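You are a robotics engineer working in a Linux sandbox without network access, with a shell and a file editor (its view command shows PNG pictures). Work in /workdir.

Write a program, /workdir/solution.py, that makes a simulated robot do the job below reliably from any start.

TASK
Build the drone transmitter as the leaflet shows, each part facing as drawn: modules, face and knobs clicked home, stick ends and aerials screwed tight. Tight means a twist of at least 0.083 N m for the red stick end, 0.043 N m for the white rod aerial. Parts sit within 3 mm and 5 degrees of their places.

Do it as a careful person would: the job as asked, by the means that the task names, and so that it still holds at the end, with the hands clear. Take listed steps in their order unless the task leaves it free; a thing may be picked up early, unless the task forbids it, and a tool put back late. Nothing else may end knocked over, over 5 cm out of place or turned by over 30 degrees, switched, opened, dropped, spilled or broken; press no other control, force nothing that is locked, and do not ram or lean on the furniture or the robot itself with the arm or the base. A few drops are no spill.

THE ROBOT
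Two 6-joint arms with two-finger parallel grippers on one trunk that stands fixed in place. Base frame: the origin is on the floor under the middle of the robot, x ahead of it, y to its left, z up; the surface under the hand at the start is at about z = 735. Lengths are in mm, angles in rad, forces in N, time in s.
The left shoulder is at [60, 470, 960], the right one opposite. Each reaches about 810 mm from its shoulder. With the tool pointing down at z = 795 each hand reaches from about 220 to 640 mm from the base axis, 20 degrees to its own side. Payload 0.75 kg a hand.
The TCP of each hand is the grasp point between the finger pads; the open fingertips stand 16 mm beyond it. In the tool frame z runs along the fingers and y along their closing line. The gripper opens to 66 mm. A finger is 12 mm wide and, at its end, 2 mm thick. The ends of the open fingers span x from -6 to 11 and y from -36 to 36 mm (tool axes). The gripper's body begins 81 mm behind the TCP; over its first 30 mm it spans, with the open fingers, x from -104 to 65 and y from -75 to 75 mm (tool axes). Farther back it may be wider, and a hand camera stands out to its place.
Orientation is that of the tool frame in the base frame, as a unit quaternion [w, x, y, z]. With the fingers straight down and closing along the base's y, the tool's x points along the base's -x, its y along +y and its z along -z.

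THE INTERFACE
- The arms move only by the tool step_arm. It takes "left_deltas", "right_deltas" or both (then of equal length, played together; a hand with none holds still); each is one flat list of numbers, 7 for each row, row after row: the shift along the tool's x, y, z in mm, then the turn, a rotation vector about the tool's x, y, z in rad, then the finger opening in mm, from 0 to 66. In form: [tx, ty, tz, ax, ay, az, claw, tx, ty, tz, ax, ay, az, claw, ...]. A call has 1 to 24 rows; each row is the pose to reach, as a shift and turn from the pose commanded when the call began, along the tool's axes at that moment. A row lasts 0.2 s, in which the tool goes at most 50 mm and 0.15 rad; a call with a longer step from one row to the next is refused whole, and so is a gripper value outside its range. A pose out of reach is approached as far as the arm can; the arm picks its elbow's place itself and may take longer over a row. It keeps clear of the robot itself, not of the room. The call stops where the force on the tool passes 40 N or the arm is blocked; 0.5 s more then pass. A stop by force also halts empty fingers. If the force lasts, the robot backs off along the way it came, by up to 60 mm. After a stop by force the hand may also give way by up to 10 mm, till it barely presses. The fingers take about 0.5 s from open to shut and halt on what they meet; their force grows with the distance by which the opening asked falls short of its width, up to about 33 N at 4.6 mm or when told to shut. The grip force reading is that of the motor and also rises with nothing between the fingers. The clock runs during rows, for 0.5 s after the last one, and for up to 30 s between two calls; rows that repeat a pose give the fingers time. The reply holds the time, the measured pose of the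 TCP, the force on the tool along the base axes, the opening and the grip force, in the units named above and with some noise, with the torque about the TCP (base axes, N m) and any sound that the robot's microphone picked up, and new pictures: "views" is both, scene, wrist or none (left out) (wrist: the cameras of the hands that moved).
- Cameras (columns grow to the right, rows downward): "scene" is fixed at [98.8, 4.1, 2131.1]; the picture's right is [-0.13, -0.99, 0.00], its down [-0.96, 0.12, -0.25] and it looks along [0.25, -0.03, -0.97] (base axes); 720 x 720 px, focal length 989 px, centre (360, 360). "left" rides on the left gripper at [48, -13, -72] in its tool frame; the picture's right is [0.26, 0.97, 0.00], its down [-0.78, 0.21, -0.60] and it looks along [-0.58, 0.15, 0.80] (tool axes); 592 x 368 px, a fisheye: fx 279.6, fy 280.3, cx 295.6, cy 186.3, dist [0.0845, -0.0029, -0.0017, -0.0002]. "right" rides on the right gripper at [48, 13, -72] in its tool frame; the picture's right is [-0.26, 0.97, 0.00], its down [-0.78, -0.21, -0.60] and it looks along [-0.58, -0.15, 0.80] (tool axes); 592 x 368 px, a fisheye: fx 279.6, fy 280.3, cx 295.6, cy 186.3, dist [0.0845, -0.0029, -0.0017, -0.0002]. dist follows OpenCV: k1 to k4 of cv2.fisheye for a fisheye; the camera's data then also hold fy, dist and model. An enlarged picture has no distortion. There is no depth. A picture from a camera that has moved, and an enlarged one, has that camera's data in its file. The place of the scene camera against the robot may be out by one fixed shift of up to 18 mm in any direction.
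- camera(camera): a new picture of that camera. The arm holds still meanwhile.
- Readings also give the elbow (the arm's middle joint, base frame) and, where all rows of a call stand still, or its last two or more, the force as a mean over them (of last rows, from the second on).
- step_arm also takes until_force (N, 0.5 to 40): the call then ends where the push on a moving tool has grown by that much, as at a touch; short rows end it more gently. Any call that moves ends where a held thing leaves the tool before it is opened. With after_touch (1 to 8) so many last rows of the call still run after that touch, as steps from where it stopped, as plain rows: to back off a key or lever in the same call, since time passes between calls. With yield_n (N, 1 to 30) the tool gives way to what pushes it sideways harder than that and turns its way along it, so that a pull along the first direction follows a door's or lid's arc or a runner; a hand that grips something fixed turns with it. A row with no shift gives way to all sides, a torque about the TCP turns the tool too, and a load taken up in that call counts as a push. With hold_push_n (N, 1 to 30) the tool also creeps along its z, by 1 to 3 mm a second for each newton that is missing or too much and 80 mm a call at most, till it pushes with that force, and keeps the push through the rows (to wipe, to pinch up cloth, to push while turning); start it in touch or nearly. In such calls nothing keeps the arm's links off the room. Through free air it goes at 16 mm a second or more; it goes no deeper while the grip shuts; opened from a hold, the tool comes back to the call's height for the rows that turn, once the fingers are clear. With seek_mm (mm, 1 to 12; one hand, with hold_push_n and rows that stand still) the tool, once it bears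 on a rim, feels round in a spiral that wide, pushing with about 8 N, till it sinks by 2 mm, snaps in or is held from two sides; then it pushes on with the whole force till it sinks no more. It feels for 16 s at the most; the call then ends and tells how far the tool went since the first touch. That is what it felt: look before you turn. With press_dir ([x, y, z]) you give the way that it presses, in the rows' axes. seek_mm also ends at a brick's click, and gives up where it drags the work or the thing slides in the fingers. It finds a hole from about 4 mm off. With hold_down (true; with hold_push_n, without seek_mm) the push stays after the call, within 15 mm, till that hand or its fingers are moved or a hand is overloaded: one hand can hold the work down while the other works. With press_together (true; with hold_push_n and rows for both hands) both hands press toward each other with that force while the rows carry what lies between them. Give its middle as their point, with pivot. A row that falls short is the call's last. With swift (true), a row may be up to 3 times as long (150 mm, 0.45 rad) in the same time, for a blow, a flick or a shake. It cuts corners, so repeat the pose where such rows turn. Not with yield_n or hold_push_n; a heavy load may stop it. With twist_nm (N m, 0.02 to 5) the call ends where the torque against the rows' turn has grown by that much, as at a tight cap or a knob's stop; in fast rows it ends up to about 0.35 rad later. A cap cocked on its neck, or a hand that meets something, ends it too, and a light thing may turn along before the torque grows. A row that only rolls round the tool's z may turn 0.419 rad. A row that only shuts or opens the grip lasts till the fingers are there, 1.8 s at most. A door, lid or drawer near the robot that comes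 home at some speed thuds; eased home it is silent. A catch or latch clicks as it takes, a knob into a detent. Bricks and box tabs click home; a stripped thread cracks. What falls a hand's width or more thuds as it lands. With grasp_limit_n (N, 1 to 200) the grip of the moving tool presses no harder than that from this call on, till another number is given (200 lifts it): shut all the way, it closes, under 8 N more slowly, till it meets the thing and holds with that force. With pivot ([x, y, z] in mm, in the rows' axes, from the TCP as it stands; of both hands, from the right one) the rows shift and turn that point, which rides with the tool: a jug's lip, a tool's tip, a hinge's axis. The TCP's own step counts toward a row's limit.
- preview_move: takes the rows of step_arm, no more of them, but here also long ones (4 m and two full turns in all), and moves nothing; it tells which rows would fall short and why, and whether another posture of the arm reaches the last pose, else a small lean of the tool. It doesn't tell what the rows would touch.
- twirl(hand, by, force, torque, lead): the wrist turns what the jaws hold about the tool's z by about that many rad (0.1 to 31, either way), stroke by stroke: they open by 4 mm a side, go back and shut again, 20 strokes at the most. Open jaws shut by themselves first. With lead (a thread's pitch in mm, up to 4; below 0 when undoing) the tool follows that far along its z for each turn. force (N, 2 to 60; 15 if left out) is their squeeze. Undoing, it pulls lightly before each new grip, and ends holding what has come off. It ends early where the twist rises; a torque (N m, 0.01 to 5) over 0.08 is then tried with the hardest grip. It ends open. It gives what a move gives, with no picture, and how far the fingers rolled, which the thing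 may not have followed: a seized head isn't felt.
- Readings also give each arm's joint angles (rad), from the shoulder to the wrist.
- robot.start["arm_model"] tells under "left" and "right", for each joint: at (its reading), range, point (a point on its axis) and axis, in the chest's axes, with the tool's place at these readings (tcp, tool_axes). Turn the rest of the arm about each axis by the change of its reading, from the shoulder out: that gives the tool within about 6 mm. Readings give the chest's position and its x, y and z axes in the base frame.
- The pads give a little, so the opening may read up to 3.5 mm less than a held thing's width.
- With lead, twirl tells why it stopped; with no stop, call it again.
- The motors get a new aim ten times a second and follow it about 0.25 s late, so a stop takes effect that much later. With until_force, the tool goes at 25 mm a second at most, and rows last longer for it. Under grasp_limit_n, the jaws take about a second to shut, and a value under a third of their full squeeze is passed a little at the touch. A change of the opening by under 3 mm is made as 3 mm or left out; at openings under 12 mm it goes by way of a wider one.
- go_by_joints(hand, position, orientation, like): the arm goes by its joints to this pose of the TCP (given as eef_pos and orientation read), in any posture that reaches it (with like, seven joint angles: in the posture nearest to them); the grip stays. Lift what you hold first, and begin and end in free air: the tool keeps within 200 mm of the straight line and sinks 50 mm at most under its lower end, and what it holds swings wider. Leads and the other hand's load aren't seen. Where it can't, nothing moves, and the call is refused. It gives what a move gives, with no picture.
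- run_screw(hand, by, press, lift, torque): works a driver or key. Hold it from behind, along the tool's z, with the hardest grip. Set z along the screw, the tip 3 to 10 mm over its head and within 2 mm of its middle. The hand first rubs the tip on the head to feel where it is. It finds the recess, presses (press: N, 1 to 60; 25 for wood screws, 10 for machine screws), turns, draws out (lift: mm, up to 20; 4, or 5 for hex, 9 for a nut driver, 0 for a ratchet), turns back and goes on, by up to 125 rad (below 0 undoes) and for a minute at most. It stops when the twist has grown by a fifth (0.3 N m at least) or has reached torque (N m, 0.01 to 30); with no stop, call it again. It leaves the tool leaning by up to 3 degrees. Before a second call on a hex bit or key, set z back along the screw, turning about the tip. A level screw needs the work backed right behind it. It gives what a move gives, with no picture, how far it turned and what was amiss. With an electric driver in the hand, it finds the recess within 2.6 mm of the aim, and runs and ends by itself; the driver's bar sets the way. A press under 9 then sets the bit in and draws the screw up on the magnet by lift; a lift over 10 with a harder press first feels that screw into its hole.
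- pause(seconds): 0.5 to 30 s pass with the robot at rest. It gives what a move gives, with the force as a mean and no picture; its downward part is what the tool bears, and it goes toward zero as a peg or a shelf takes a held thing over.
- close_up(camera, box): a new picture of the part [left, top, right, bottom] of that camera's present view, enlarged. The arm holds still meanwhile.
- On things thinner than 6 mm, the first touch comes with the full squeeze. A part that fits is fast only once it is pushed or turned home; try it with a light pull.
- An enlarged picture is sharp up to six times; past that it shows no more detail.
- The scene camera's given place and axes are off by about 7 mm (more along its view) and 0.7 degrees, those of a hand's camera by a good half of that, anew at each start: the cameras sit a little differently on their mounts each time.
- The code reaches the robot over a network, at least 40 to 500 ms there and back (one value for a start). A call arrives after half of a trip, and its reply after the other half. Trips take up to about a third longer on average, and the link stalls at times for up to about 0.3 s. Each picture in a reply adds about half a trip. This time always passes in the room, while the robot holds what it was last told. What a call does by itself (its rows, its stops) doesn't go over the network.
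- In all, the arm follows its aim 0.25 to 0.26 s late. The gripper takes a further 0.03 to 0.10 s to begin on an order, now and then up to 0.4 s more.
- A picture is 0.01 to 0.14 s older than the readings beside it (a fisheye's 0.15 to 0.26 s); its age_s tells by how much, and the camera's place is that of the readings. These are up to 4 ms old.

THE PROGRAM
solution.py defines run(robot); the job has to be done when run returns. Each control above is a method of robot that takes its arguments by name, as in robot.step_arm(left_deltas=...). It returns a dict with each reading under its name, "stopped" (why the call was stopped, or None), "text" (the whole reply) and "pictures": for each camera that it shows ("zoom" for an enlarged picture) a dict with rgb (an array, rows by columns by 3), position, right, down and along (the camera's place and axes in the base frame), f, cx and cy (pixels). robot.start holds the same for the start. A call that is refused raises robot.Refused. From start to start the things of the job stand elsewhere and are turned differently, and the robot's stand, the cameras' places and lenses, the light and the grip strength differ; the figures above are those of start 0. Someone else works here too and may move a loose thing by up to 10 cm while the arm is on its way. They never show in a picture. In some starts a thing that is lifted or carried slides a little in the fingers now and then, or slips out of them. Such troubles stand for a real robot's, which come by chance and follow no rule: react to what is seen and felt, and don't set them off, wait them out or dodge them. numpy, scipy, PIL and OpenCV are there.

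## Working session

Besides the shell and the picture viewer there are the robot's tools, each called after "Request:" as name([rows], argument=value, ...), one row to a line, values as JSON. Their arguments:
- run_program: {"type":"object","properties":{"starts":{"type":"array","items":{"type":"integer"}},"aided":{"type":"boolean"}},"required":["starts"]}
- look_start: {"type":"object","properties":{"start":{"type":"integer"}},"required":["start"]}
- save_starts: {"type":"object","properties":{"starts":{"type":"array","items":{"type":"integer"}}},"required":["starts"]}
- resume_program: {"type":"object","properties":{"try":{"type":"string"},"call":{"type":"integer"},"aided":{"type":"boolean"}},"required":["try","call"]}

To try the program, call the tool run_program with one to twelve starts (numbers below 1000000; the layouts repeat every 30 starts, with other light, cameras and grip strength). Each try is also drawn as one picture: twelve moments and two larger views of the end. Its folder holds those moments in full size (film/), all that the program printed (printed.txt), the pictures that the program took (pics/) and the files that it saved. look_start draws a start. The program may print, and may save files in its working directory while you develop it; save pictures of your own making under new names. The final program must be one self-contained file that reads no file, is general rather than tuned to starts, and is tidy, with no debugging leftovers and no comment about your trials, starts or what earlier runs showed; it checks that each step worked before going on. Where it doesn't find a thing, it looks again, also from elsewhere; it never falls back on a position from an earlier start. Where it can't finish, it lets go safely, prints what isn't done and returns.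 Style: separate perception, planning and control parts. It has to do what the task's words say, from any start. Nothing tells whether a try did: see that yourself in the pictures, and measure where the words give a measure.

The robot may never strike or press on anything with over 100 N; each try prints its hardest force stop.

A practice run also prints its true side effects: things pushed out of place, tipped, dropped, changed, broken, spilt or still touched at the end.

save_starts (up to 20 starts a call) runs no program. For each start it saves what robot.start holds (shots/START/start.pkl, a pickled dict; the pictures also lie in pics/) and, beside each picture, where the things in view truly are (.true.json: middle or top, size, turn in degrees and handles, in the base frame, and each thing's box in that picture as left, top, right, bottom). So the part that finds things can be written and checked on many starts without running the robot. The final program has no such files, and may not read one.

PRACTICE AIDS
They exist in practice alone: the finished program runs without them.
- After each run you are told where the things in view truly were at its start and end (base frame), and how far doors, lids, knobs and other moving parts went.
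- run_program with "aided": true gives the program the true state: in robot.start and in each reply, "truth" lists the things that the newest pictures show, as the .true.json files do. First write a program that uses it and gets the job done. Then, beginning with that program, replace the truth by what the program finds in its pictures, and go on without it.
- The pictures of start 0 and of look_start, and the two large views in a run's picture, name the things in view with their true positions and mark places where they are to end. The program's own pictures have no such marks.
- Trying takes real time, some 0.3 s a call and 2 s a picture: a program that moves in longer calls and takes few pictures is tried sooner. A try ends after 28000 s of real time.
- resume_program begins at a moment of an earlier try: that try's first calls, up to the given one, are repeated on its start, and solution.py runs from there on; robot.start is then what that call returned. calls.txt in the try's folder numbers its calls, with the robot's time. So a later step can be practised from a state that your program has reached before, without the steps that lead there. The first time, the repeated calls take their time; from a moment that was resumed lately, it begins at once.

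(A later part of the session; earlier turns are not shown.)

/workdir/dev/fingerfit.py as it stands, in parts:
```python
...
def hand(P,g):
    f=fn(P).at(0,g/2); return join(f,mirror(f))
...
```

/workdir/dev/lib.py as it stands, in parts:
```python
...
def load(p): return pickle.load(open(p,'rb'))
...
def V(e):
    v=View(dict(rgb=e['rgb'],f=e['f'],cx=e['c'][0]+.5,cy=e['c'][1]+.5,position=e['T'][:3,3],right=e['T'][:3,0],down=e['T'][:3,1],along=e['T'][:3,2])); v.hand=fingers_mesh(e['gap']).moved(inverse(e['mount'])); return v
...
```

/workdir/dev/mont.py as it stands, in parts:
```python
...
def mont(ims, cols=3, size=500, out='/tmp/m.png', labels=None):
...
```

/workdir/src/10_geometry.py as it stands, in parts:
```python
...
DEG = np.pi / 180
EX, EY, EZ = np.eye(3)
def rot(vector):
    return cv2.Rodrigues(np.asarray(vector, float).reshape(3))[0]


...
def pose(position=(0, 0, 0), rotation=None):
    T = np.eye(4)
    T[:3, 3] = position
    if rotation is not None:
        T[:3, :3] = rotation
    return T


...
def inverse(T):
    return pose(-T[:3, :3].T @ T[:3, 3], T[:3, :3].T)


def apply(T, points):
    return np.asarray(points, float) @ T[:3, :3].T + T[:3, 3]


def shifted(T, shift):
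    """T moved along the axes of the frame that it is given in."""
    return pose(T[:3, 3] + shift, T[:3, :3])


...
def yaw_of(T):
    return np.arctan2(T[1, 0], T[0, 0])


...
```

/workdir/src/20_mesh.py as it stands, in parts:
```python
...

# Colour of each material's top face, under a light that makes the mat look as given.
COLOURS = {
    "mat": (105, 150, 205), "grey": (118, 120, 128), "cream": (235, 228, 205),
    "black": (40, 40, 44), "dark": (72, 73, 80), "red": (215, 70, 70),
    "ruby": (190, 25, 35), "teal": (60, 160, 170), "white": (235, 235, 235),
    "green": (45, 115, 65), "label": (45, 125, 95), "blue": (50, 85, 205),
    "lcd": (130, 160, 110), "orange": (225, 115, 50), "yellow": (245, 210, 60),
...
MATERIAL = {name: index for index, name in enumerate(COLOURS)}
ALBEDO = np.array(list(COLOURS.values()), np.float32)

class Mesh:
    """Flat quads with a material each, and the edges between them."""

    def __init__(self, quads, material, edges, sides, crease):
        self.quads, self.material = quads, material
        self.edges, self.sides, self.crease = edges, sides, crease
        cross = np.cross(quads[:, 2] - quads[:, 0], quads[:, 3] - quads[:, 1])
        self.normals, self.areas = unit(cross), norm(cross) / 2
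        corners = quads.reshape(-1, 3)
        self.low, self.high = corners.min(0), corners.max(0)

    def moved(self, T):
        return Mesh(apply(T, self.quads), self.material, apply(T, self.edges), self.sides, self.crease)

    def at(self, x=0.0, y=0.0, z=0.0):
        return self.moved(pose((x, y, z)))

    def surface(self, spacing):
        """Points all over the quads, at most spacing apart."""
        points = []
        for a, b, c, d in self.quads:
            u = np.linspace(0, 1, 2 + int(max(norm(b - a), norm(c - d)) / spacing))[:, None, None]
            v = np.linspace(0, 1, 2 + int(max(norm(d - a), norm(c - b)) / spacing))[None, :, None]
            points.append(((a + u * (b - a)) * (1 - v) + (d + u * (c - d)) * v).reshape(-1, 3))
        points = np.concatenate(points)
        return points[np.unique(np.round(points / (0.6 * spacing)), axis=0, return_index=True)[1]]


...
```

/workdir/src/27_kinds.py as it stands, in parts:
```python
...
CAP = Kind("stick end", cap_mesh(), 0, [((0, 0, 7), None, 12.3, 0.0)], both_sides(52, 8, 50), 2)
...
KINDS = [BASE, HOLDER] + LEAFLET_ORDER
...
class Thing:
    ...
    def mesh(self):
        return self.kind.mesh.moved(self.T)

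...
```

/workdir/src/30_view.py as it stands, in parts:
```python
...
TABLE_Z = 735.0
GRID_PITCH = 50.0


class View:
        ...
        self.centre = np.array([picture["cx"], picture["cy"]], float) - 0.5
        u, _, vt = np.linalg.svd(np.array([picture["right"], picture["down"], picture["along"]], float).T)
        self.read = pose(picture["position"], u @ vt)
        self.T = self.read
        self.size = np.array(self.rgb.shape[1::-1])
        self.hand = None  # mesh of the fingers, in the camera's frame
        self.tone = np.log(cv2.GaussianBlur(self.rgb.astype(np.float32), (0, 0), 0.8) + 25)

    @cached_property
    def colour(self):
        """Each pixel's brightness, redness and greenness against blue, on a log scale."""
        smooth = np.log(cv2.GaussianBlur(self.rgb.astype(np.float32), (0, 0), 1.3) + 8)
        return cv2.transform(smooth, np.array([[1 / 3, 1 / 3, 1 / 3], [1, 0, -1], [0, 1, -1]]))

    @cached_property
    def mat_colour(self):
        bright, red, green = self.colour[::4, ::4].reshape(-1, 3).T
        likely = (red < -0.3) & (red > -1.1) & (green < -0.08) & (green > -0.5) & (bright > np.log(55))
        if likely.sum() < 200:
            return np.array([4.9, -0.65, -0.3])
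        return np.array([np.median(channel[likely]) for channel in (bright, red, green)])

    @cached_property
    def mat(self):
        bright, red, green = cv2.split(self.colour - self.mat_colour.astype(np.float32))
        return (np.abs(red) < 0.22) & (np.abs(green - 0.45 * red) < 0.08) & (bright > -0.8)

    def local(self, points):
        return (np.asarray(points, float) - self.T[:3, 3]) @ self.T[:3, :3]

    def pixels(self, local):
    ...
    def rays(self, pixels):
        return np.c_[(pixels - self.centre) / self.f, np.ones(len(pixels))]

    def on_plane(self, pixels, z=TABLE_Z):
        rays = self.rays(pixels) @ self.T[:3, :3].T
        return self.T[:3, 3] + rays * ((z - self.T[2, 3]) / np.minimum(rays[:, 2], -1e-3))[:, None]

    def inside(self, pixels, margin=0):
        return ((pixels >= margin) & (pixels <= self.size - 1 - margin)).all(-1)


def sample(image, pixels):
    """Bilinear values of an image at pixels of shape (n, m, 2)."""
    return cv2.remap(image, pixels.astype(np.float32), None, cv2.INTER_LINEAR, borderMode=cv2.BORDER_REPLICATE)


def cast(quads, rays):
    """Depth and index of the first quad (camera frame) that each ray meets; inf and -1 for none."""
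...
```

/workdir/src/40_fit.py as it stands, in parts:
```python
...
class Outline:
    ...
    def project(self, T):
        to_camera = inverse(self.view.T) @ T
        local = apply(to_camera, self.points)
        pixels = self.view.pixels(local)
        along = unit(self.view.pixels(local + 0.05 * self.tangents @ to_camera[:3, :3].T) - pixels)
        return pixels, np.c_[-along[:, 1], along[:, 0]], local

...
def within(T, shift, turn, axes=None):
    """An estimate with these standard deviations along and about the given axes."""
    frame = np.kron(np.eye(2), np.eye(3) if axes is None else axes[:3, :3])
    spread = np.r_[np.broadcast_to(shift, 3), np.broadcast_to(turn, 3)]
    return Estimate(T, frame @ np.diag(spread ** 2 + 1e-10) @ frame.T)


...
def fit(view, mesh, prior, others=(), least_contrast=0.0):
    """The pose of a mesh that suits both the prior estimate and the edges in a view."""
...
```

```bash
cd /workdir && cat src/45_scene.py src/60_plan.py src/70_arm.py && cat dev/lib.py dev/exp_survey.py dev/prep2.py dev/build.py && ls dev runs shots | head -120
```

```text
# =============================================================================
# Perception: what lies where on the table
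# =============================================================================

MAP_LOW, MAP_SIZE, MAT_CELL = np.array([100.0, -800.0]), np.array([900, 1600]), 5
WORK_LOW, WORK_HIGH = np.array([190.0, -640.0]), np.array([800.0, 640.0])


def silhouette(view, quads, grow=0):
    """The pixels that quads, given in the camera's frame, cover."""
    mask = np.zeros(view.size[::-1], np.uint8)
    ahead = quads[quads[..., 2].max(1) > 5]
    for corners in np.clip(view.pixels(ahead) * 4, -1e5, 1e5).astype(np.int32):
        cv2.fillConvexPoly(mask, corners, 1, shift=2)
    return cv2.dilate(mask, np.ones((2 * grow + 1,) * 2, np.uint8)) > 0


@dataclass
class Blob:
    middle: np.ndarray  # where its middle lies if that is just above the table
    corners: np.ndarray
    area: float
    whole: bool  # clear of the fingers and of the picture's border


def find_blobs(view, known):
    """Patches that are neither mat, nor fingers, nor one of the known things."""
    hidden = silhouette(view, view.hand.quads, 6)
    hidden[:2] = hidden[-2:] = hidden[:, :2] = hidden[:, -2:] = True
    rest = ~view.mat & ~hidden
    for thing in known:
        local = view.local(apply(thing.T, thing.kind.hull))
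        if local[:, 2].min() > 10:
            cover = np.zeros(rest.shape, np.uint8)
            outer = cv2.convexHull(view.pixels(local).astype(np.int32))
            cv2.fillConvexPoly(cover, outer, 1)
            cv2.polylines(cover, [outer], True, 1, int(2 + 8 * view.f / local[:, 2].mean()))
            rest &= cover == 0
    rest = cv2.morphologyEx(rest.astype(np.uint8), cv2.MORPH_OPEN, np.ones((3, 3), np.uint8))
    rest = cv2.morphologyEx(rest, cv2.MORPH_CLOSE, np.ones((5, 5), np.uint8))
    count, labels, stats, middles = cv2.connectedComponentsWithStats(rest)
    cut = set(labels[cv2.dilate(hidden.astype(np.uint8), np.ones((5, 5), np.uint8)) > 0].tolist())
    blobs = []
    for label, middle in enumerate(view.on_plane(middles[1:], TABLE_Z + 10), 1):
        left, top, width, height, pixels = stats[label]
        local = view.local(middle)
        area = pixels * local[2] ** 3 / norm(local) / view.f ** 2
        if 60 < area < 36000 and (middle[:2] > WORK_LOW).all() and (middle[:2] < WORK_HIGH).all():
            corners = np.array([(0, 0), (0, 1), (1, 0), (1, 1)]) * (width, height) + (left, top)
            blobs.append(Blob(middle, view.on_plane(corners, TABLE_Z + 10), area, label not in cut))
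    return blobs


class Scene:
    """The things found so far, and where bare mat has been seen."""

    def __init__(self):
        self.things = []
        self.cells = MAP_LOW + (np.indices(MAP_SIZE // MAT_CELL).transpose(1, 2, 0) + 0.5) * MAT_CELL
        self.bare = np.zeros(self.cells.shape[:2], bool)
        self.looked = np.zeros_like(self.bare)

    def of_kind(self, kind):
        return [thing for thing in self.things if thing.kind is kind]

    def note_mat(self, view):
        local = view.local(np.dstack([self.cells, np.full(self.bare.shape, TABLE_Z)]))
        pixels = view.pixels(local)
        seen = view.inside(pixels, 2) & (norm(local) < 2 * (view.T[2, 3] - TABLE_Z)) & (local[..., 2] > 0)
        mat = cv2.erode(view.mat.astype(np.uint8), np.ones((3, 3), np.uint8))
        seen &= sample(silhouette(view, view.hand.quads, 6).astype(np.uint8), pixels) == 0
        self.bare |= seen & (sample(mat, pixels) > 0)
        self.looked |= seen


# =============================================================================
# Planning
# =============================================================================

TOOL_DOWN = np.diag([-1.0, 1.0, -1.0])
HAND_BODY = join(box(30, 75, -111, -81, "finger"), box(14, 25, -111, -62, "finger").at(52),
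                 box(61, 30, -145, -88, "finger").at(-61), box(40, 45, -230, -111, "finger")).surface(12)
LONGEST_SPAN = 599.0


def strain(arm, tools):
    """How awkward the arm's posture is at true poses (..., 4, 4) of its tool; inf out of reach."""
    q = arm.calibration.true_joints(tools)
    chain = arm.chain
    span = np.sqrt(chain.upper ** 2 + chain.fore ** 2 + 2 * chain.upper * chain.fore * np.cos(q[..., 2] - chain.crook))
    allowed = ((q > chain.low + 0.1) & (q < chain.high - 0.1)).all(-1) & (span < LONGEST_SPAN) & (span > 200)
    allowed &= (np.abs(q[..., 3]) < 1.5) & (q[..., 4] > 0.3)
    cost = (np.maximum(span - 540, 0) / 35) ** 2 + (np.maximum(280 - span, 0) / 60) ** 2
    return np.where(allowed, cost + 0.3 * q[..., 3] ** 2 + (q[..., 5] / 2.8) ** 4, np.inf)


def viewpoint(arm, target, distance, facing=None):
    """A pose of the tool from which its camera sees a point from above, clear of the fingers.

    facing is the level direction from the camera's side of the hand to the fingers, if it matters.
    """
    outward = np.arctan2(*(target - arm.chain.shoulder)[1::-1])
    yaws = outward + np.arange(-150, 151, 30) * DEG if facing is None else facing + np.arange(-20, 21, 20) * DEG
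    sight = unit([-0.26, -0.07 * np.sign(arm.mount[1, 3]), 0.96])
    tools, costs = [], []
    for yaw, lean in itertools.product(yaws, np.arange(-10, 51, 5) * DEG):
        R = rot(heading(outward - np.pi / 2) * lean) @ rot(EZ * yaw) @ TOOL_DOWN
        tools.append(pose(target - R @ (distance * sight + arm.mount[:3, 3]), R))
        costs.append((np.arccos(-(R @ sight)[2]) / (25 * DEG)) ** 2 + 0.3 * norm(rotvec(R @ arm.tool[:3, :3].T)))
    costs = costs + strain(arm, np.array(tools))
    return tools[np.argmin(costs)] if np.isfinite(costs.min()) else None


# =============================================================================
# Control: one arm with its gripper and camera
# =============================================================================

ROW_SHIFT, ROW_TURN, MOST_ROWS = 45.0, 0.135, 24
FRICTION = np.array([0.003, 0.017, 0.008, 0.005, 0.005, 0.005])  # how far a joint's aim leads it when it slides
WIDE_BOX = [86, 0, 506, 368]


def pose_read(reply, side):
    w, x, y, z = reply[side + "_orientation"]
    return pose(reply[side + "_eef_pos"], Rotation.from_quat([x, y, z, w]).as_matrix())


class Arm:
    """Moves the tool to true poses in spite of soft joints that stick."""

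    def __init__(self, robot, side):
        start = robot.start
        self.robot, self.side = robot, side
        self.chain = Chain(start["arm_model"][side], np.array(start["chest position"]))
        self.lens = start["pictures"][side]
        self.stated_mount = inverse(pose_read(start, side)) @ View(self.lens).read
        self.mount = self.stated_mount
        self.calibration = Calibration(self.chain, self.chain.joints(pose_read(start, side)))
        self.take(start)
        self.aim = self.q.copy()  # the joints as commanded
        self.bias = np.zeros(6)  # aim less reading, with the friction at rest in its middle
        self.friction = FRICTION.copy()
        self.opening = FULL_GAP

    @property
    def q(self):
        return self.calibration.q

    @property
    def tool(self):
        return self.calibration.tool(self.q)

    def take(self, reply):
        self.reply = reply
        self.gap = reply[self.side + "_finger_gap"]
        self.force = np.array(reply[self.side + "_contact_force"])
        self.calibration.track(self.chain.joints(pose_read(reply, self.side)))
        return reply

    def send(self, poses, **options):
        """One call with rows through these poses, which are given as the readings give them."""
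        back = inverse(self.chain.forward(self.aim))
        rows = [[*(back @ T)[:3, 3], *rotvec(back @ T), self.opening] for T in poses]
        reply = self.take(self.robot.step_arm(**{self.side + "_deltas": np.ravel(rows).tolist()}, **options))
        self.aim = self.chain.joints(poses[-1])
        return reply

    def follow(self, aims, pace=1.0):
        """Runs through joint aims in rows short enough, and learns each joint's friction from the end."""
        poses, last = [], self.aim
        for aim in aims:
            step = difference(self.chain.forward(aim), self.chain.forward(last))
            turn = max(norm(step[3:]), np.abs(aim - last).max())
            count = int(1.1 * max(norm(step[:3]) / ROW_SHIFT, turn / ROW_TURN) / pace) + 1
            poses += [self.chain.forward(last + (aim - last) * k / count) for k in range(1, count + 1)]
            last = aim
        for first in range(0, len(poses), MOST_ROWS):
            if self.send(poses[first:first + MOST_ROWS])["stopped"]:
                self.aim = self.q + self.bias
                return False
        return True

    def step_joints(self, step):
        """Moves the joints by a small step; those with none are left in the middle of their friction."""
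        before, way = self.q, np.sign(step)
        self.follow([before + step + self.bias + way * self.friction])
        moved = self.q - before
        slid = (way != 0) & (way * moved > np.minimum(0.0015, 0.5 * np.abs(step)))
        self.bias = np.where(slid, self.aim - self.q - way * self.friction, self.bias + 0.3 * way * self.friction)

    def glide(self, poses, pace=1.0):
        """Moves through true poses of the tool; each joint's aim leads it by its friction."""
        goals = np.array([self.q] + [self.calibration.joints(T) for T in poses])
        steps = np.diff(goals, axis=0)
        ways = np.where(np.abs(steps) > 0.002, np.sign(steps), 0)
        done = self.follow(goals[1:] + self.bias + ways * self.friction, pace)
        if done:
            sure = np.abs(steps[-1]) > 2 * self.friction
            self.bias = np.where(sure, self.aim - self.q - ways[-1] * self.friction, self.bias)
        return done

    def miss(self, T, point):
        """The nudge that a point of the tool lacks to its place under the pose T."""
        return difference(T @ pose(point), self.tool @ pose(point))

    def settle(self, T, point=(0, 0, FINGERTIP), across=0.5, upright=1.5, turn=0.9 * DEG, tries=14):
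        """Small steps until a point of the tool is in place; the light wrist takes the last of them."""
        weights = np.array([1, 1, 0.3, 45, 45, 45])
        for _ in range(tries):
            miss = self.miss(T, point)
            if norm(miss[:2]) < across and abs(miss[2]) < upright and np.abs(miss[3:]).max() < turn:
                return True
            J = carried(self.tool[:3, 3], apply(self.tool, point)) @ self.calibration.jacobian()
            step = np.linalg.solve(J.T * weights ** 2 @ J + np.diag([1e3] * 3 + [1] * 3), J.T * weights ** 2 @ miss)
            heavy = J[:, :3] * step[:3]
            sideways = np.abs(step[0]) * norm(J[:2, 0]) > 0.5 * turn * self.chain.hand
            in_plane = abs(miss[2]) > 0.8 * upright or abs(step[1:3].sum() + step[4]) + abs(
                norm(heavy[:2, 1:].sum(1)) / self.chain.hand) > 0.7 * turn
            step[:3] *= np.array([sideways, in_plane, in_plane]) & (np.abs(step[:3]) > 0.0012)
            light = J[:, 3:] * weights[:, None]
            step[3:] = np.linalg.solve(light.T @ light + np.eye(3), light.T @ (weights * (miss - J[:, :3] @ step[:3])))
            step[3:] *= np.abs(step[3:]) > np.array([0.55 * across / self.chain.hand] * 2 + [0.5 * turn])
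            self.step_joints(step)
        return False

    def grip(self, opening, **options):
        self.opening = float(np.clip(opening, 0, FULL_GAP))
        return self.send([self.chain.forward(self.aim)], **options)

    def box_around(self, points, margin):
        """The box in the camera's own wide-angle picture that holds these points."""
        local = apply(inverse(self.tool @ self.mount), points)
        angle = np.arctan2(norm(local[:, :2]), local[:, 2])
        radius = angle * np.polyval([*self.lens["dist"][::-1], 1], angle ** 2) * self.lens["f"]
        pixels = unit(local[:, :2]) * radius[:, None] + (self.lens["cx"], self.lens["cy"])
        size = np.array(self.lens["rgb"].shape[1::-1])
        low, high = np.clip(pixels.min(0) - margin, 0, size), np.clip(pixels.max(0) + margin, 0, size)
        middle, half = np.clip((low + high) / 2, 30, size - 30), max((high - low).max() / 2, 32)
        return np.r_[np.maximum(middle - half, 0), np.minimum(middle + half, size)].astype(int).tolist()

    def look(self, points=None, margin=12):
        """A wide view, which also improves the calibration, or an enlarged one of some points."""
        box = WIDE_BOX if points is None else self.box_around(points, margin)
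        view = View(self.robot.close_up(camera=self.side, box=box)["pictures"]["zoom"])
        self.calibration.track(self.chain.joints(view.read @ inverse(self.stated_mount)))
        view.hand = fingers_mesh(self.gap).moved(inverse(self.mount))
        view.T, cov = self.calibration.camera(self.mount)
        view.located = False
        if points is None:
            found = locate_on_grid(view, cov)
            if found:
                self.calibration.learn(self.mount, *found)
                view.T, view.located = self.tool @ self.mount, True
        return view

    def find_mount(self):
        """Sets the camera's true place on the gripper by the outline of the fingers; True if it is sure."""
        view = View(self.robot.close_up(camera=self.side, box=WIDE_BOX)["pictures"]["zoom"])
        view.T = self.stated_mount
        fingers, best = fingers_mesh(self.gap), Estimate(np.eye(4), None)
        for shift in (0, -5, 5, 0):
            start = pose(best.T[:3, 3] + EZ * shift)
            found = fit(view, fingers, within(start, 3.5, 0.005), least_contrast=0.6)
            best = max(best, found, key=lambda estimate: estimate.support)
        self.mount = inverse(best.T) @ self.stated_mount
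        return best.support > 0.7
import os,glob,pickle,json,time,sys
os.environ['OPENBLAS_NUM_THREADS']='1'
for _f in sorted(glob.glob('/workdir/src/*.py')): exec(compile(open(_f).read(),_f,'exec'))
np.set_printoptions(precision=2,suppress=True,linewidth=200)
sys.path.insert(0,'/workdir/dev'); from mont import mont
def load(p): return pickle.load(open(p,'rb'))
def start_of(s): return load(f'/workdir/shots/{s}/start.pkl')
def V(e):
    v=View(dict(rgb=e['rgb'],f=e['f'],cx=e['c'][0]+.5,cy=e['c'][1]+.5,position=e['T'][:3,3],right=e['T'][:3,0],down=e['T'][:3,1],along=e['T'][:3,2])); v.hand=fingers_mesh(e['gap']).moved(inverse(e['mount'])); return v
TN={'base':BASE,'face':FACE,'battery':BATTERY,'board':BOARD,'display':DISPLAY,'radio':RADIO,'motor':MOTOR,'toggle':TOGGLE,'stick unit':STICK,'knob':KNOB,'stick end':CAP,'aerial':AERIAL}
def truth_things(s):
    out=[]
    for t in json.load(open(glob.glob(f'/workdir/shots/{s%30}/pics/*scene.true.json')[0]))['things']:
        k=[v for n,v in TN.items() if n in t['name']][0]; c=t['centre']; T=flat_pose(c[0],c[1],735,t['yaw']*DEG)
        if k is BASE: T=T@pose((0,-10.5,0))
        if k is AERIAL: T[2,3]=745
        if k is CAP: T=T@pose((0,0,6.3),rot(-EY*np.pi/2))@pose((0,0,-9))
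        out.append(Thing(k,T))
    return out
def draw(v,mesh,T,size=400,pad=0.15,others=(),im=None):
    o=Outline(v,mesh,T,others,count=1200)
    px=o.project(T)[0]
    if len(px)==0: return cv2.resize(v.rgb,(size,size))
    lo,hi=px.min(0),px.max(0); c=(lo+hi)/2; r=(hi-lo).max()*(0.5+pad); s=size/2/r
    im=cv2.warpAffine(v.rgb,np.array([[s,0,size/2-s*c[0]],[0,s,size/2-s*c[1]]]),(size,size),flags=cv2.INTER_CUBIC)
    im=(255*(im/255.)**0.8).astype(np.uint8)
    for p in (px-c)*s+size/2: cv2.circle(im,(int(p[0]*16),int(p[1]*16)),10,(255,0,255),-1,cv2.LINE_AA,4)
    return im
import pickle
def run(robot):
    arms={s:Arm(robot,s) for s in ('right','left')}; log=[]; out=open('log.txt','w')
    def keep(v,**kw): log.append(dict(rgb=v.rgb,f=v.f,c=v.centre,T=v.T,gap=a.gap,mount=a.mount,side=a.side,**kw))
    def go(a,T):
        q=a.calibration.joints(T); a.follow([q+a.bias])
    for s,a in arms.items():
        go(a,pose(a.chain.shoulder+(300,0,60),TOOL_DOWN))
    for s,a in arms.items():
        sg=-1 if s=='right' else 1; first=True
        for x,y in ((460,120),(320,120),(320,380),(460,380),(600,380),(600,120)):
            T=viewpoint(a,np.array([x,sg*y,TABLE_Z]),350,0.)
            go(a,T)
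            if first: print(s,'mount',a.find_mount(),difference(a.mount,a.stated_mount).round(3),file=out); first=False
            v=a.look(); B=find_blobs(v,[]); keep(v,kind='wide',located=v.located,blobs=[vars(b) for b in B])
            print(s,x,y,v.located,a.tool[:3,3].round(),len(B),a.reply['time_s'],file=out,flush=True)
            for b in B:
                if b.whole:
                    z=a.look(b.corners,8); keep(z,kind='zoom',blob=vars(b))
        go(a,pose(a.chain.shoulder+(300,0,60),TOOL_DOWN))
        log.append(dict(kind='cal',side=s,stand=a.calibration.stand()[0],state=a.calibration.state))
    pickle.dump(log,open('log.pkl','wb'))
exec(open('/workdir/dev/lib.py').read())
Z=[]
for d in sorted(glob.glob('runs/009_*')+glob.glob('runs/010_*')):
    s=int(d.split('start')[1]); L=load(d+'/log.pkl'); st={e['side']:e['stand'] for e in L if e['kind']=='cal'}
    print(s,[ (h,difference(T,np.eye(4)).round(3).tolist()) for h,T in st.items()],[e['located'] for e in L if e['kind']=='wide'].count(False),open(d+'/log.txt').read().count('mount True'))
    tr=truth_things(s); S=st['right']
    zs=[e for e in L if e['kind']=='zoom']
    for e in zs:
        m=e['blob']['middle']; D=[norm((apply(S,t.middle)-m)[:2]) for t in tr]; i=int(np.argmin(D))
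        ok=D[i]<(70 if tr[i].kind is AERIAL else 28 if tr[i].kind.radius<50 else 45) and not(tr[i].kind is AERIAL and e['blob']['area']<1200)
        e['start']=s; e['name']=tr[i].kind.name if ok else None; e['truth']=S@tr[i].T if ok else None; Z.append(e)
pickle.dump(Z,open('dev/zooms.pkl','wb'))
import collections; print(collections.Counter(e['name'] for e in Z))
u=[e for e in Z if e['name'] in(None,'aerial')]
mont([e['rgb'] for e in u],10,190,labels=['%d %d'%(e['start'],e['blob']['area']) for e in u])
import sys,glob
# usage: build.py [experiment.py] [maxprefix]
files=sorted(glob.glob('/workdir/src/*.py'))
if len(sys.argv)>2: files=[f for f in files if f.split('/')[-1][:2]<=sys.argv[2]]
s=''.join(open(f).read() for f in files)
if len(sys.argv)>1: s+='\n\n'+open(sys.argv[1]).read()
open('/workdir/solution.py','w').write(s); print(len(s.splitlines()),'lines')
dev:
G_aerial.pkl
G_base.pkl
G_battery.pkl
G_board.pkl
G_cap.pkl
G_display.pkl
G_face.pkl
G_knob.pkl
G_motor.pkl
G_radio.pkl
G_stick.pkl
G_toggle.pkl
build.py
cal0.pkl
cal5.pkl
cal9.pkl
cal_proto.py
close.pkl
crops.py
exp_ctl.py
exp_survey.py
fingerfit.py
grid_proto.py
lib.py
mini.py
mont.py
prep.py
prep2.py
shapefit.py
shapes_t.py
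shapes_t0.py
zooms.pkl

runs:
001_start0
003_start0
004_start10
004_start11
004_start2
004_start3
005_start0
005_start5
005_start9
006_start0
006_start3
006_start5
007_start0
007_start5
008_start0
009_start1
010_start13
010_start2
010_start4
010_start6
010_start9

shots:
0
1
10
11
12
13
14
15
16
17
18
19
2
3
4
5
6
7
8
9
```

View /workdir/start0/pics/000_scene.png

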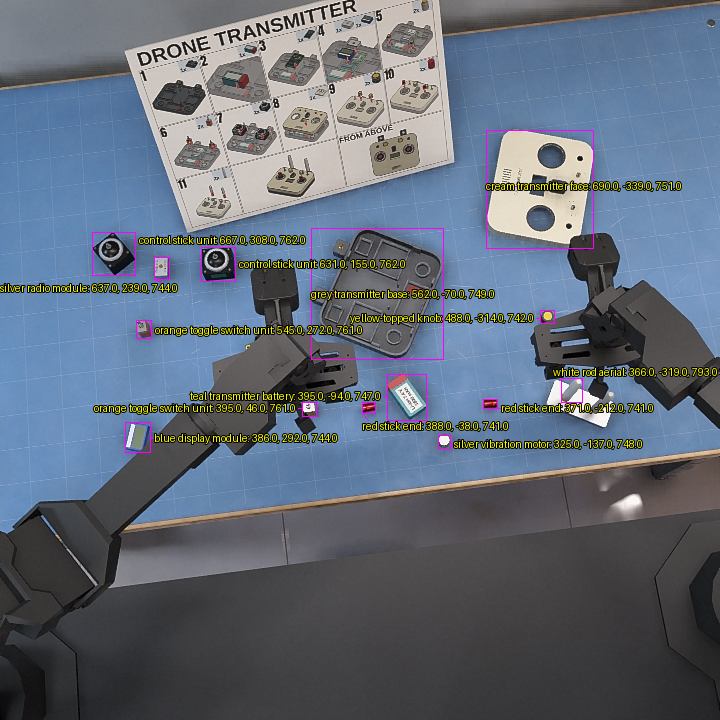

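```bash
cd /workdir && cat > dev/colstat.py <<'EOF'
exec(open('/workdir/dev/lib.py').read())
Z=load('dev/zooms.pkl'); K={k.name:k for k in KINDS}
rows=[]; t0=time.time()
for n,e in enumerate(Z):
    name=e['name']
    if name in (None,'aerial'): continue
    v=V(e); k=K[name]; T=e['truth']
    best=None
    for flip in ([0,np.pi] if k is CAP else [0]):
        T0=T if not flip else pose(apply(T,k.middle),rot(EZ*np.pi)@T[:3,:3])@pose(-k.middle)
        r=fit(v,k.mesh,within(T0,[4,4,1.0],[0.004,0.004,0.05]))
        if best is None or r.support>best.support: best=r
    e['fit']=best.T; e['support']=best.support
    px=v.project(apply(best.T,k.hull)); lo,hi=px.min(0),px.max(0); pad=(hi-lo).max()*0.15
    g=np.stack(np.meshgrid(*[np.linspace(a-pad,b+pad,60) for a,b in zip(lo,hi)]),-1)
    d,f=cast(v.local(apply(best.T,k.mesh.quads)),v.rays(g.reshape(-1,2)))
    m=np.where(f>=0,k.mesh.material[f],0); nz=np.where(f>=0,(k.mesh.normals@best.T[:3,:3].T)[f,2],1)
    c=sample(v.colour,g).reshape(-1,3)-v.mat_colour
    lab=(m*2+(nz>0.7)).reshape(60,60).astype(np.uint8)
    core=(cv2.erode(lab,np.ones((3,3),np.uint8))==cv2.dilate(lab,np.ones((3,3),np.uint8))).ravel()
    ok=v.inside(g.reshape(-1,2))
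    rows.append(np.c_[np.full(len(m),n),m,nz,c,core][ok])
print(time.time()-t0)
R=np.concatenate(rows); pickle.dump(R,open('dev/colrows.pkl','wb')); pickle.dump(Z,open('dev/zooms.pkl','wb'))
names=list(COLOURS)
for kn in K:
    s=[e['support'] for e in Z if e['name']==kn and 'support' in e]
    if s: print(kn,np.percentile(s,[0,10,50]).round(2))
for i,nm in enumerate(names):
    for top in (1,0):
        r=R[(R[:,1]==i)&((R[:,2]>0.7)==top)&(R[:,6]>0)]
        if len(r)<30: continue
        p=np.percentile(r[:,3:6],[10,50,90],axis=0)
        print('%-7s %s n=%6d'%(nm,'top ' if top else 'side',len(r)),'B',p[:,0],'R',p[:,1],'G',p[:,2])
print(np.array([V(e).mat_colour for e in Z[::20]]))
EOF
python3 dev/colstat.py
```

```text
7.427962779998779
base [0.72 0.72 0.77]
battery [0.28 0.5  0.61]
board [0.21 0.33 0.68]
radio [0.17 0.24 0.5 ]
display [0.18 0.49 0.58]
motor [0.   0.05 0.58]
toggle switch [0.   0.11 0.52]
stick unit [0.13 0.54 0.64]
face [0.7  0.7  0.77]
knob [0.   0.04 0.67]
stick end [0.  0.  0.5]
mat     top  n=487510 B [-0.25 -0.05  0.03] R [-0.03  0.01  0.07] G [-0.02  0.    0.02]
grey    top  n=  3059 B [-0.44 -0.26 -0.15] R [0.41 0.43 0.47] G [0.18 0.19 0.21]
grey    side n=   103 B [-1.21 -0.93 -0.89] R [0.14 0.19 0.4 ] G [0.03 0.05 0.17]
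cream   top  n=  5695 B [0.34 0.42 0.49] R [0.4  0.58 0.61] G [0.16 0.31 0.32]
black   top  n=  8608 B [-1.47 -1.15 -0.51] R [0.32 0.5  0.56] G [0.16 0.23 0.26]
black   side n= 13561 B [-1.92 -1.21 -0.68] R [-0.01  0.1   0.21] G [-0.01  0.03  0.09]
dark    top  n=  4207 B [-0.54 -0.36 -0.11] R [0.01 0.46 0.49] G [0.   0.21 0.23]
red     top  n=  1664 B [-0.3  -0.19 -0.06] R [1.14 1.3  1.49] G [0.18 0.26 0.28]
red     side n=   154 B [-0.88 -0.8  -0.65] R [0.6  0.8  1.01] G [-0.03 -0.01  0.04]
ruby    top  n= 16939 B [-1.27 -0.83 -0.08] R [1.3  1.87 2.  ] G [0.05 0.13 0.18]
ruby    side n=  7552 B [-1.42 -1.22 -0.87] R [0.7  1.33 1.78] G [-0.13 -0.07  0.03]
teal    top  n=  1254 B [-0.04  0.05  0.19] R [-0.18 -0.06  0.07] G [0.18 0.19 0.21]
teal    side n=  1380 B [-0.9  -0.7  -0.58] R [-0.57 -0.36 -0.27] G [0.01 0.04 0.09]
white   top  n=  7468 B [-0.03  0.5   0.61] R [0.45 0.5  0.53] G [0.2  0.24 0.26]
green   top  n=  7233 B [-0.86 -0.64  0.05] R [0.16 0.33 0.54] G [0.27 0.6  0.72]
label   side n=   115 B [-1.23 -0.93 -0.72] R [-0.11 -0.06  0.02] G [0.18 0.3  0.36]
blue    top  n=    89 B [-0.41 -0.28 -0.11] R [-0.68 -0.63 -0.44] G [-0.5  -0.49 -0.41]
blue    side n=  3472 B [-0.95 -0.87 -0.69] R [-0.85 -0.73 -0.61] G [-0.57 -0.52 -0.45]
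lcd     top  n=  6854 B [-0.18 -0.13 -0.1 ] R [0.59 0.62 0.65] G [0.47 0.48 0.51]
orange  side n= 12809 B [-0.8  -0.62 -0.22] R [0.05 1.19 1.42] G [0.01 0.46 0.62]
yellow  top  n=  7269 B [-0.1   0.07  0.17] R [-0.01  1.41  2.03] G [-0.01  1.03  1.61]
brass   top  n= 12855 B [-0.59 -0.1   0.6 ] R [0.05 1.43 1.53] G [0.02 0.95 1.01]
brass   side n=  2257 B [-0.72 -0.64 -0.37] R [0.57 0.97 1.12] G [0.35 0.67 0.75]
steel   top  n= 23791 B [-0.25  0.22  0.65] R [0.38 0.49 0.56] G [0.17 0.22 0.27]
steel   side n= 28802 B [-0.5  -0.38 -0.09] R [-0.11 -0.04  0.28] G [-0.05 -0.02  0.13]
bore    side n=   235 B [-2.62 -1.69 -1.35] R [1.18 1.6  1.87] G [-0.09  0.07  0.2 ]
open    top  n=   656 B [-1.02 -0.41 -0.26] R [0.03 0.07 0.14] G [-0.    0.02  0.05]
[[ 4.72 -0.39 -0.16]
 [ 4.83 -0.4  -0.16]
 [ 4.96 -0.39 -0.17]
 [ 5.16 -0.42 -0.17]
 [ 4.85 -0.43 -0.2 ]
 [ 4.91 -0.45 -0.22]
 [ 4.97 -0.62 -0.29]
 [ 4.96 -0.62 -0.28]
 [ 5.01 -0.44 -0.21]
 [ 4.93 -0.47 -0.22]
 [ 4.98 -0.53 -0.23]
 [ 4.87 -0.53 -0.23]
 [ 5.05 -0.57 -0.23]
 [ 4.69 -0.54 -0.26]
 [ 4.85 -0.53 -0.24]]
```

```bash
cd /workdir && python3 - <<'EOF'
import numpy as np
def rgb(b,r,g):
    r-=0.5; g-=0.238; lb=b+5.04-(r+g)/3
    return tuple(int(round(min(255,np.exp(x)-8))) for x in (lb+r,lb+g,lb))
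for n,c in dict(mat=(0,0,0),grey=(-.26,.43,.19),cream=(.42,.58,.31),black=(-1.2,.5,.23),dark=(-.45,.46,.21),red=(-.19,1.3,.26),ruby=(-.9,1.87,.13),teal=(.05,-.06,.19),white=(.5,.5,.24),green=(-.68,.3,.62),label=(-.2,.34,.48),blue=(-.28,-.5,-.42),lcd=(-.13,.62,.48),orange=(-0.0,1.6,.66),yellow=(.07,1.7,1.3),brass=(-.15,1.43,.95),steel=(.2,.49,.22),bore=(-1.6,1.6,.07)).items(): print(n,rgb(*c))
EOF
cat > src/42_colours.py <<'EOF'


# =============================================================================
# Perception: telling things apart by their colours
# =============================================================================

SWATCH = 56
COLOUR_SPREAD = np.array([0.22, 0.11, 0.06], np.float32)


def appearances():
    """Each material's colours against the mat's, upright and level, under a few lights."""
    upright = np.array([0.38, 0.46, 0.57])
    lights = np.array([[upright * 0.7, upright, upright * 1.3, (upright + 1) / 2], [[0.7] * 3, [1] * 3, [1] * 3, [1] * 3]])
    glare = np.array([[0, 0, 0, 0], [0, 0, 0.12, 0.4]])[..., None] * SHINE[:, None, None, None]
    colours = ALBEDO[:, None, None] * lights
    colours = np.log(colours + (255 - colours) * np.minimum(glare, 1) + 8) - np.log(ALBEDO[MATERIAL["mat"]] + 8)
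    return (colours @ CHANNELS.T).reshape(-1, 4, 3).astype(np.float32)


APPEARANCES = appearances()


class Swatch:
    """A coarse copy of a part of a view, with the gain in likelihood if a pixel shows some material."""

    def __init__(self, view, points, others=()):
        self.view = view
        pixels = view.project(points)
        self.step = max((pixels.max(0) - pixels.min(0)).max() / SWATCH, 1.0)
        self.middle = (pixels.max(0) + pixels.min(0)) / 2
        grid = self.middle + self.step * (np.indices((SWATCH, SWATCH)).transpose(2, 1, 0) - (SWATCH - 1) / 2)
        self.rays = view.rays(grid.reshape(-1, 2))
        colours = (sample(view.colour, grid).reshape(-1, 3) - view.mat_colour).astype(np.float32)
        a, b = APPEARANCES / COLOUR_SPREAD, colours / COLOUR_SPREAD
        distance = ((a ** 2).sum(2)[..., None] - 2 * a @ b.T).min(1) + (b ** 2).sum(1)
        self.likelihood = -np.log1p(np.minimum(distance, 60) / 3)
        self.depth, behind = np.full(len(self.rays), np.inf), np.full(len(self.rays), 2 * MATERIAL["mat"] + 1)
        for other in others:
            index, depth, label = self.draw(other, np.eye(4))
            self.depth[index], behind[index] = depth, label
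        self.open = view.inside(grid.reshape(-1, 2)) & np.isinf(cast(view.hand.quads, self.rays)[0])
        self.gain = (self.likelihood - self.likelihood[behind, np.arange(len(behind))]) * self.open

    def draw(self, mesh, T):
        """The pixels in which a mesh would show, with their depths and labels."""
        quads = apply(inverse(self.view.T) @ T, mesh.quads)
        flat = (quads[..., :2] / np.maximum(quads[..., 2:], 1)).reshape(-1, 2)
        index = np.flatnonzero((self.rays[:, :2] >= flat.min(0)).all(1) & (self.rays[:, :2] <= flat.max(0)).all(1))
        depth, face = cast(quads, self.rays[index])
        front = depth < self.depth[index]
        face = face[front]
        return index[front], depth[front], 2 * mesh.material[face] + (mesh.normals[face] @ T[2, :3] > 0.7)

    def merit(self, mesh, T):
        """The sum of the gains where a mesh shows, and the number of those pixels."""
        index, _, label = self.draw(mesh, T)
        return self.gain[label, index].sum(), self.open[index].sum()

    def best_shift(self, mesh, T, reach):
        """The greatest merit when a mesh is slid level by up to reach pixels of the swatch, and its pose then."""
        index, _, label = self.draw(mesh, T)
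        if len(index) == 0:
            return 0.0, T
        thin = 1 + len(index) // 500
        side = SWATCH + 2 * reach
        shifts = np.indices((2 * reach + 1,) * 2).reshape(2, -1)
        places = (label * side + index // SWATCH) * side + index % SWATCH
        merits = self.padded(reach)[places[::thin] + (shifts[1] * side + shifts[0])[:, None]].sum(1) * thin
        middle = apply(T, (mesh.low + mesh.high) / 2)
        pixel = self.view.project(middle) + self.step * (shifts[:, merits.argmax()] - reach)
        return merits.max(), shifted(T, self.view.on_plane(pixel[None], middle[2])[0] - middle)

    @cache
    def padded(self, reach):
        return np.pad(self.gain.reshape(-1, SWATCH, SWATCH), ((0, 0), (reach, reach), (reach, reach))).ravel()
EOF
```

```text
mat (112, 148, 190)
grey (108, 110, 116)
cream (234, 232, 215)
black (39, 38, 39)
dark (89, 90, 93)
red (208, 91, 89)
ruby (154, 29, 33)
teal (106, 182, 191)
white (247, 247, 247)
green (52, 100, 66)
label (97, 149, 115)
blue (67, 97, 195)
lcd (128, 145, 112)
orange (255, 134, 85)
yellow (251, 217, 70)
brass (187, 149, 69)
steel (181, 179, 182)
bore (61, 11, 15)
```

```bash
cd /workdir && python3 - <<'EOF'
import re
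s=open('src/20_mesh.py').read()
a=s.index("# Colour of each material's top face"); b=s.index("class Mesh")
s=s[:a]+'''# The colour of each material's level faces, under a light that makes the mat look as given.
COLOURS = {
    "mat": (112, 148, 190), "grey": (108, 110, 116), "cream": (234, 232, 215),
    "black": (39, 38, 39), "dark": (85, 86, 90), "red": (208, 91, 89),
    "ruby": (154, 29, 33), "teal": (106, 182, 191), "white": (245, 245, 245),
    "green": (52, 100, 66), "label": (80, 140, 105), "blue": (60, 95, 200),
    "lcd": (128, 145, 112), "orange": (250, 130, 75), "yellow": (250, 215, 65),
    "brass": (187, 149, 69), "steel": (190, 190, 194), "bore": (61, 11, 15),
    "open": (80, 105, 135), "finger": (35, 37, 42),
}
MATERIAL = {name: index for index, name in enumerate(COLOURS)}
ALBEDO = np.array(list(COLOURS.values()), np.float32)
SHINE = np.array([{"mat": 0, "open": 0, "brass": 2, "steel": 2.5}.get(name, 1) for name in COLOURS])


'''+s[b:]
open('src/20_mesh.py','w').write(s)
s=open('src/30_view.py').read()
s=s.replace('GRID_PITCH = 50.0\n','GRID_PITCH = 50.0\nCHANNELS = np.array([[1 / 3, 1 / 3, 1 / 3], [1, 0, -1], [0, 1, -1]])\n').replace('np.array([[1 / 3, 1 / 3, 1 / 3], [1, 0, -1], [0, 1, -1]]))\n\n    @cached','CHANNELS)\n\n    @cached')
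open('src/30_view.py','w').write(s)
s=open('src/42_colours.py').read()
s=s.replace('SWATCH = 56\n','SWATCH, SWATCH_REACH = 56, 7\n')
a=s.index("    def best_shift")
s=s[:a]+'''    @cached_property
    def padded(self):
        return np.pad(self.gain.reshape(-1, SWATCH, SWATCH), ((0, 0),) + ((SWATCH_REACH,) * 2,) * 2).ravel()

    def best_shift(self, mesh, T):
        """The greatest merit when a mesh is slid level by a few pixels, and its pose then."""
        index, _, label = self.draw(mesh, T)
        thin, side = 1 + len(index) // 500, SWATCH + 2 * SWATCH_REACH
        shifts = np.indices((2 * SWATCH_REACH + 1,) * 2).reshape(2, -1)
        places = (label * side + index // SWATCH) * side + index % SWATCH
        merits = self.padded[places[::thin] + (shifts[1] * side + shifts[0])[:, None]].sum(1) * thin
        middle = apply(T, (mesh.low + mesh.high) / 2)
        pixel = self.view.project(middle) + self.step * (shifts[:, merits.argmax()] - SWATCH_REACH)
        return merits.max(), shifted(T, self.view.on_plane(pixel[None], middle[2])[0] - middle)
'''
open('src/42_colours.py','w').write(s)
EOF
cat > /tmp/h.py <<'EOF'
exec(open('/workdir/dev/lib.py').read())
Z=load('dev/zooms.pkl')
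u=[e for e in Z if e['name']=='aerial']
mont([e['rgb'] for e in u][:8],4,400,labels=['%d %d'%(e['start'],e['blob']['area']) for e in u])
for e in u: print(e['start'],e['truth'][:3,3],yaw_of(e['truth'])/DEG,e['blob']['middle'],e['T'][:3,3])
EOF
python3 /tmp/h.py
```

```text
1 [ 387.75 -368.4   746.22] -120.4719520981509 [ 376.88 -395.21  745.  ] [ 265.27 -341.33 1083.99]
1 [ 387.75 -368.4   746.22] -120.4719520981509 [ 371.18 -393.89  745.  ] [ 380.95 -348.31 1085.47]
13 [ 399.07 -457.1   744.99] -95.29682930975571 [ 392.41 -483.09  745.  ] [ 421.92 -375.83 1082.77]
2 [ 449.55 -315.97  744.95] -94.45357779185883 [ 448.58 -342.95  745.  ] [ 419.8  -378.07 1083.6 ]
4 [ 304.03 -393.53  744.8 ] -113.01848341559177 [ 293.9  -416.13  745.  ] [ 282.4  -366.49 1080.02]
6 [ 379.05 -338.4   744.39] -125.59515729833845 [ 366.18 -351.87  745.  ] [ 284.53 -367.64 1081.17]
6 [ 379.05 -338.4   744.39] -125.59515729833845 [ 361.96 -352.56  745.  ] [ 420.75 -378.26 1085.67]
9 [ 359.71 -300.51  743.63] -106.67887085641424 [ 364.5  -324.36  745.  ] [ 283.56 -366.29 1080.86]
9 [ 359.71 -300.51  743.63] -106.67887085641424 [ 359.24 -324.55  745.  ] [ 422.12 -376.35 1084.73]
```

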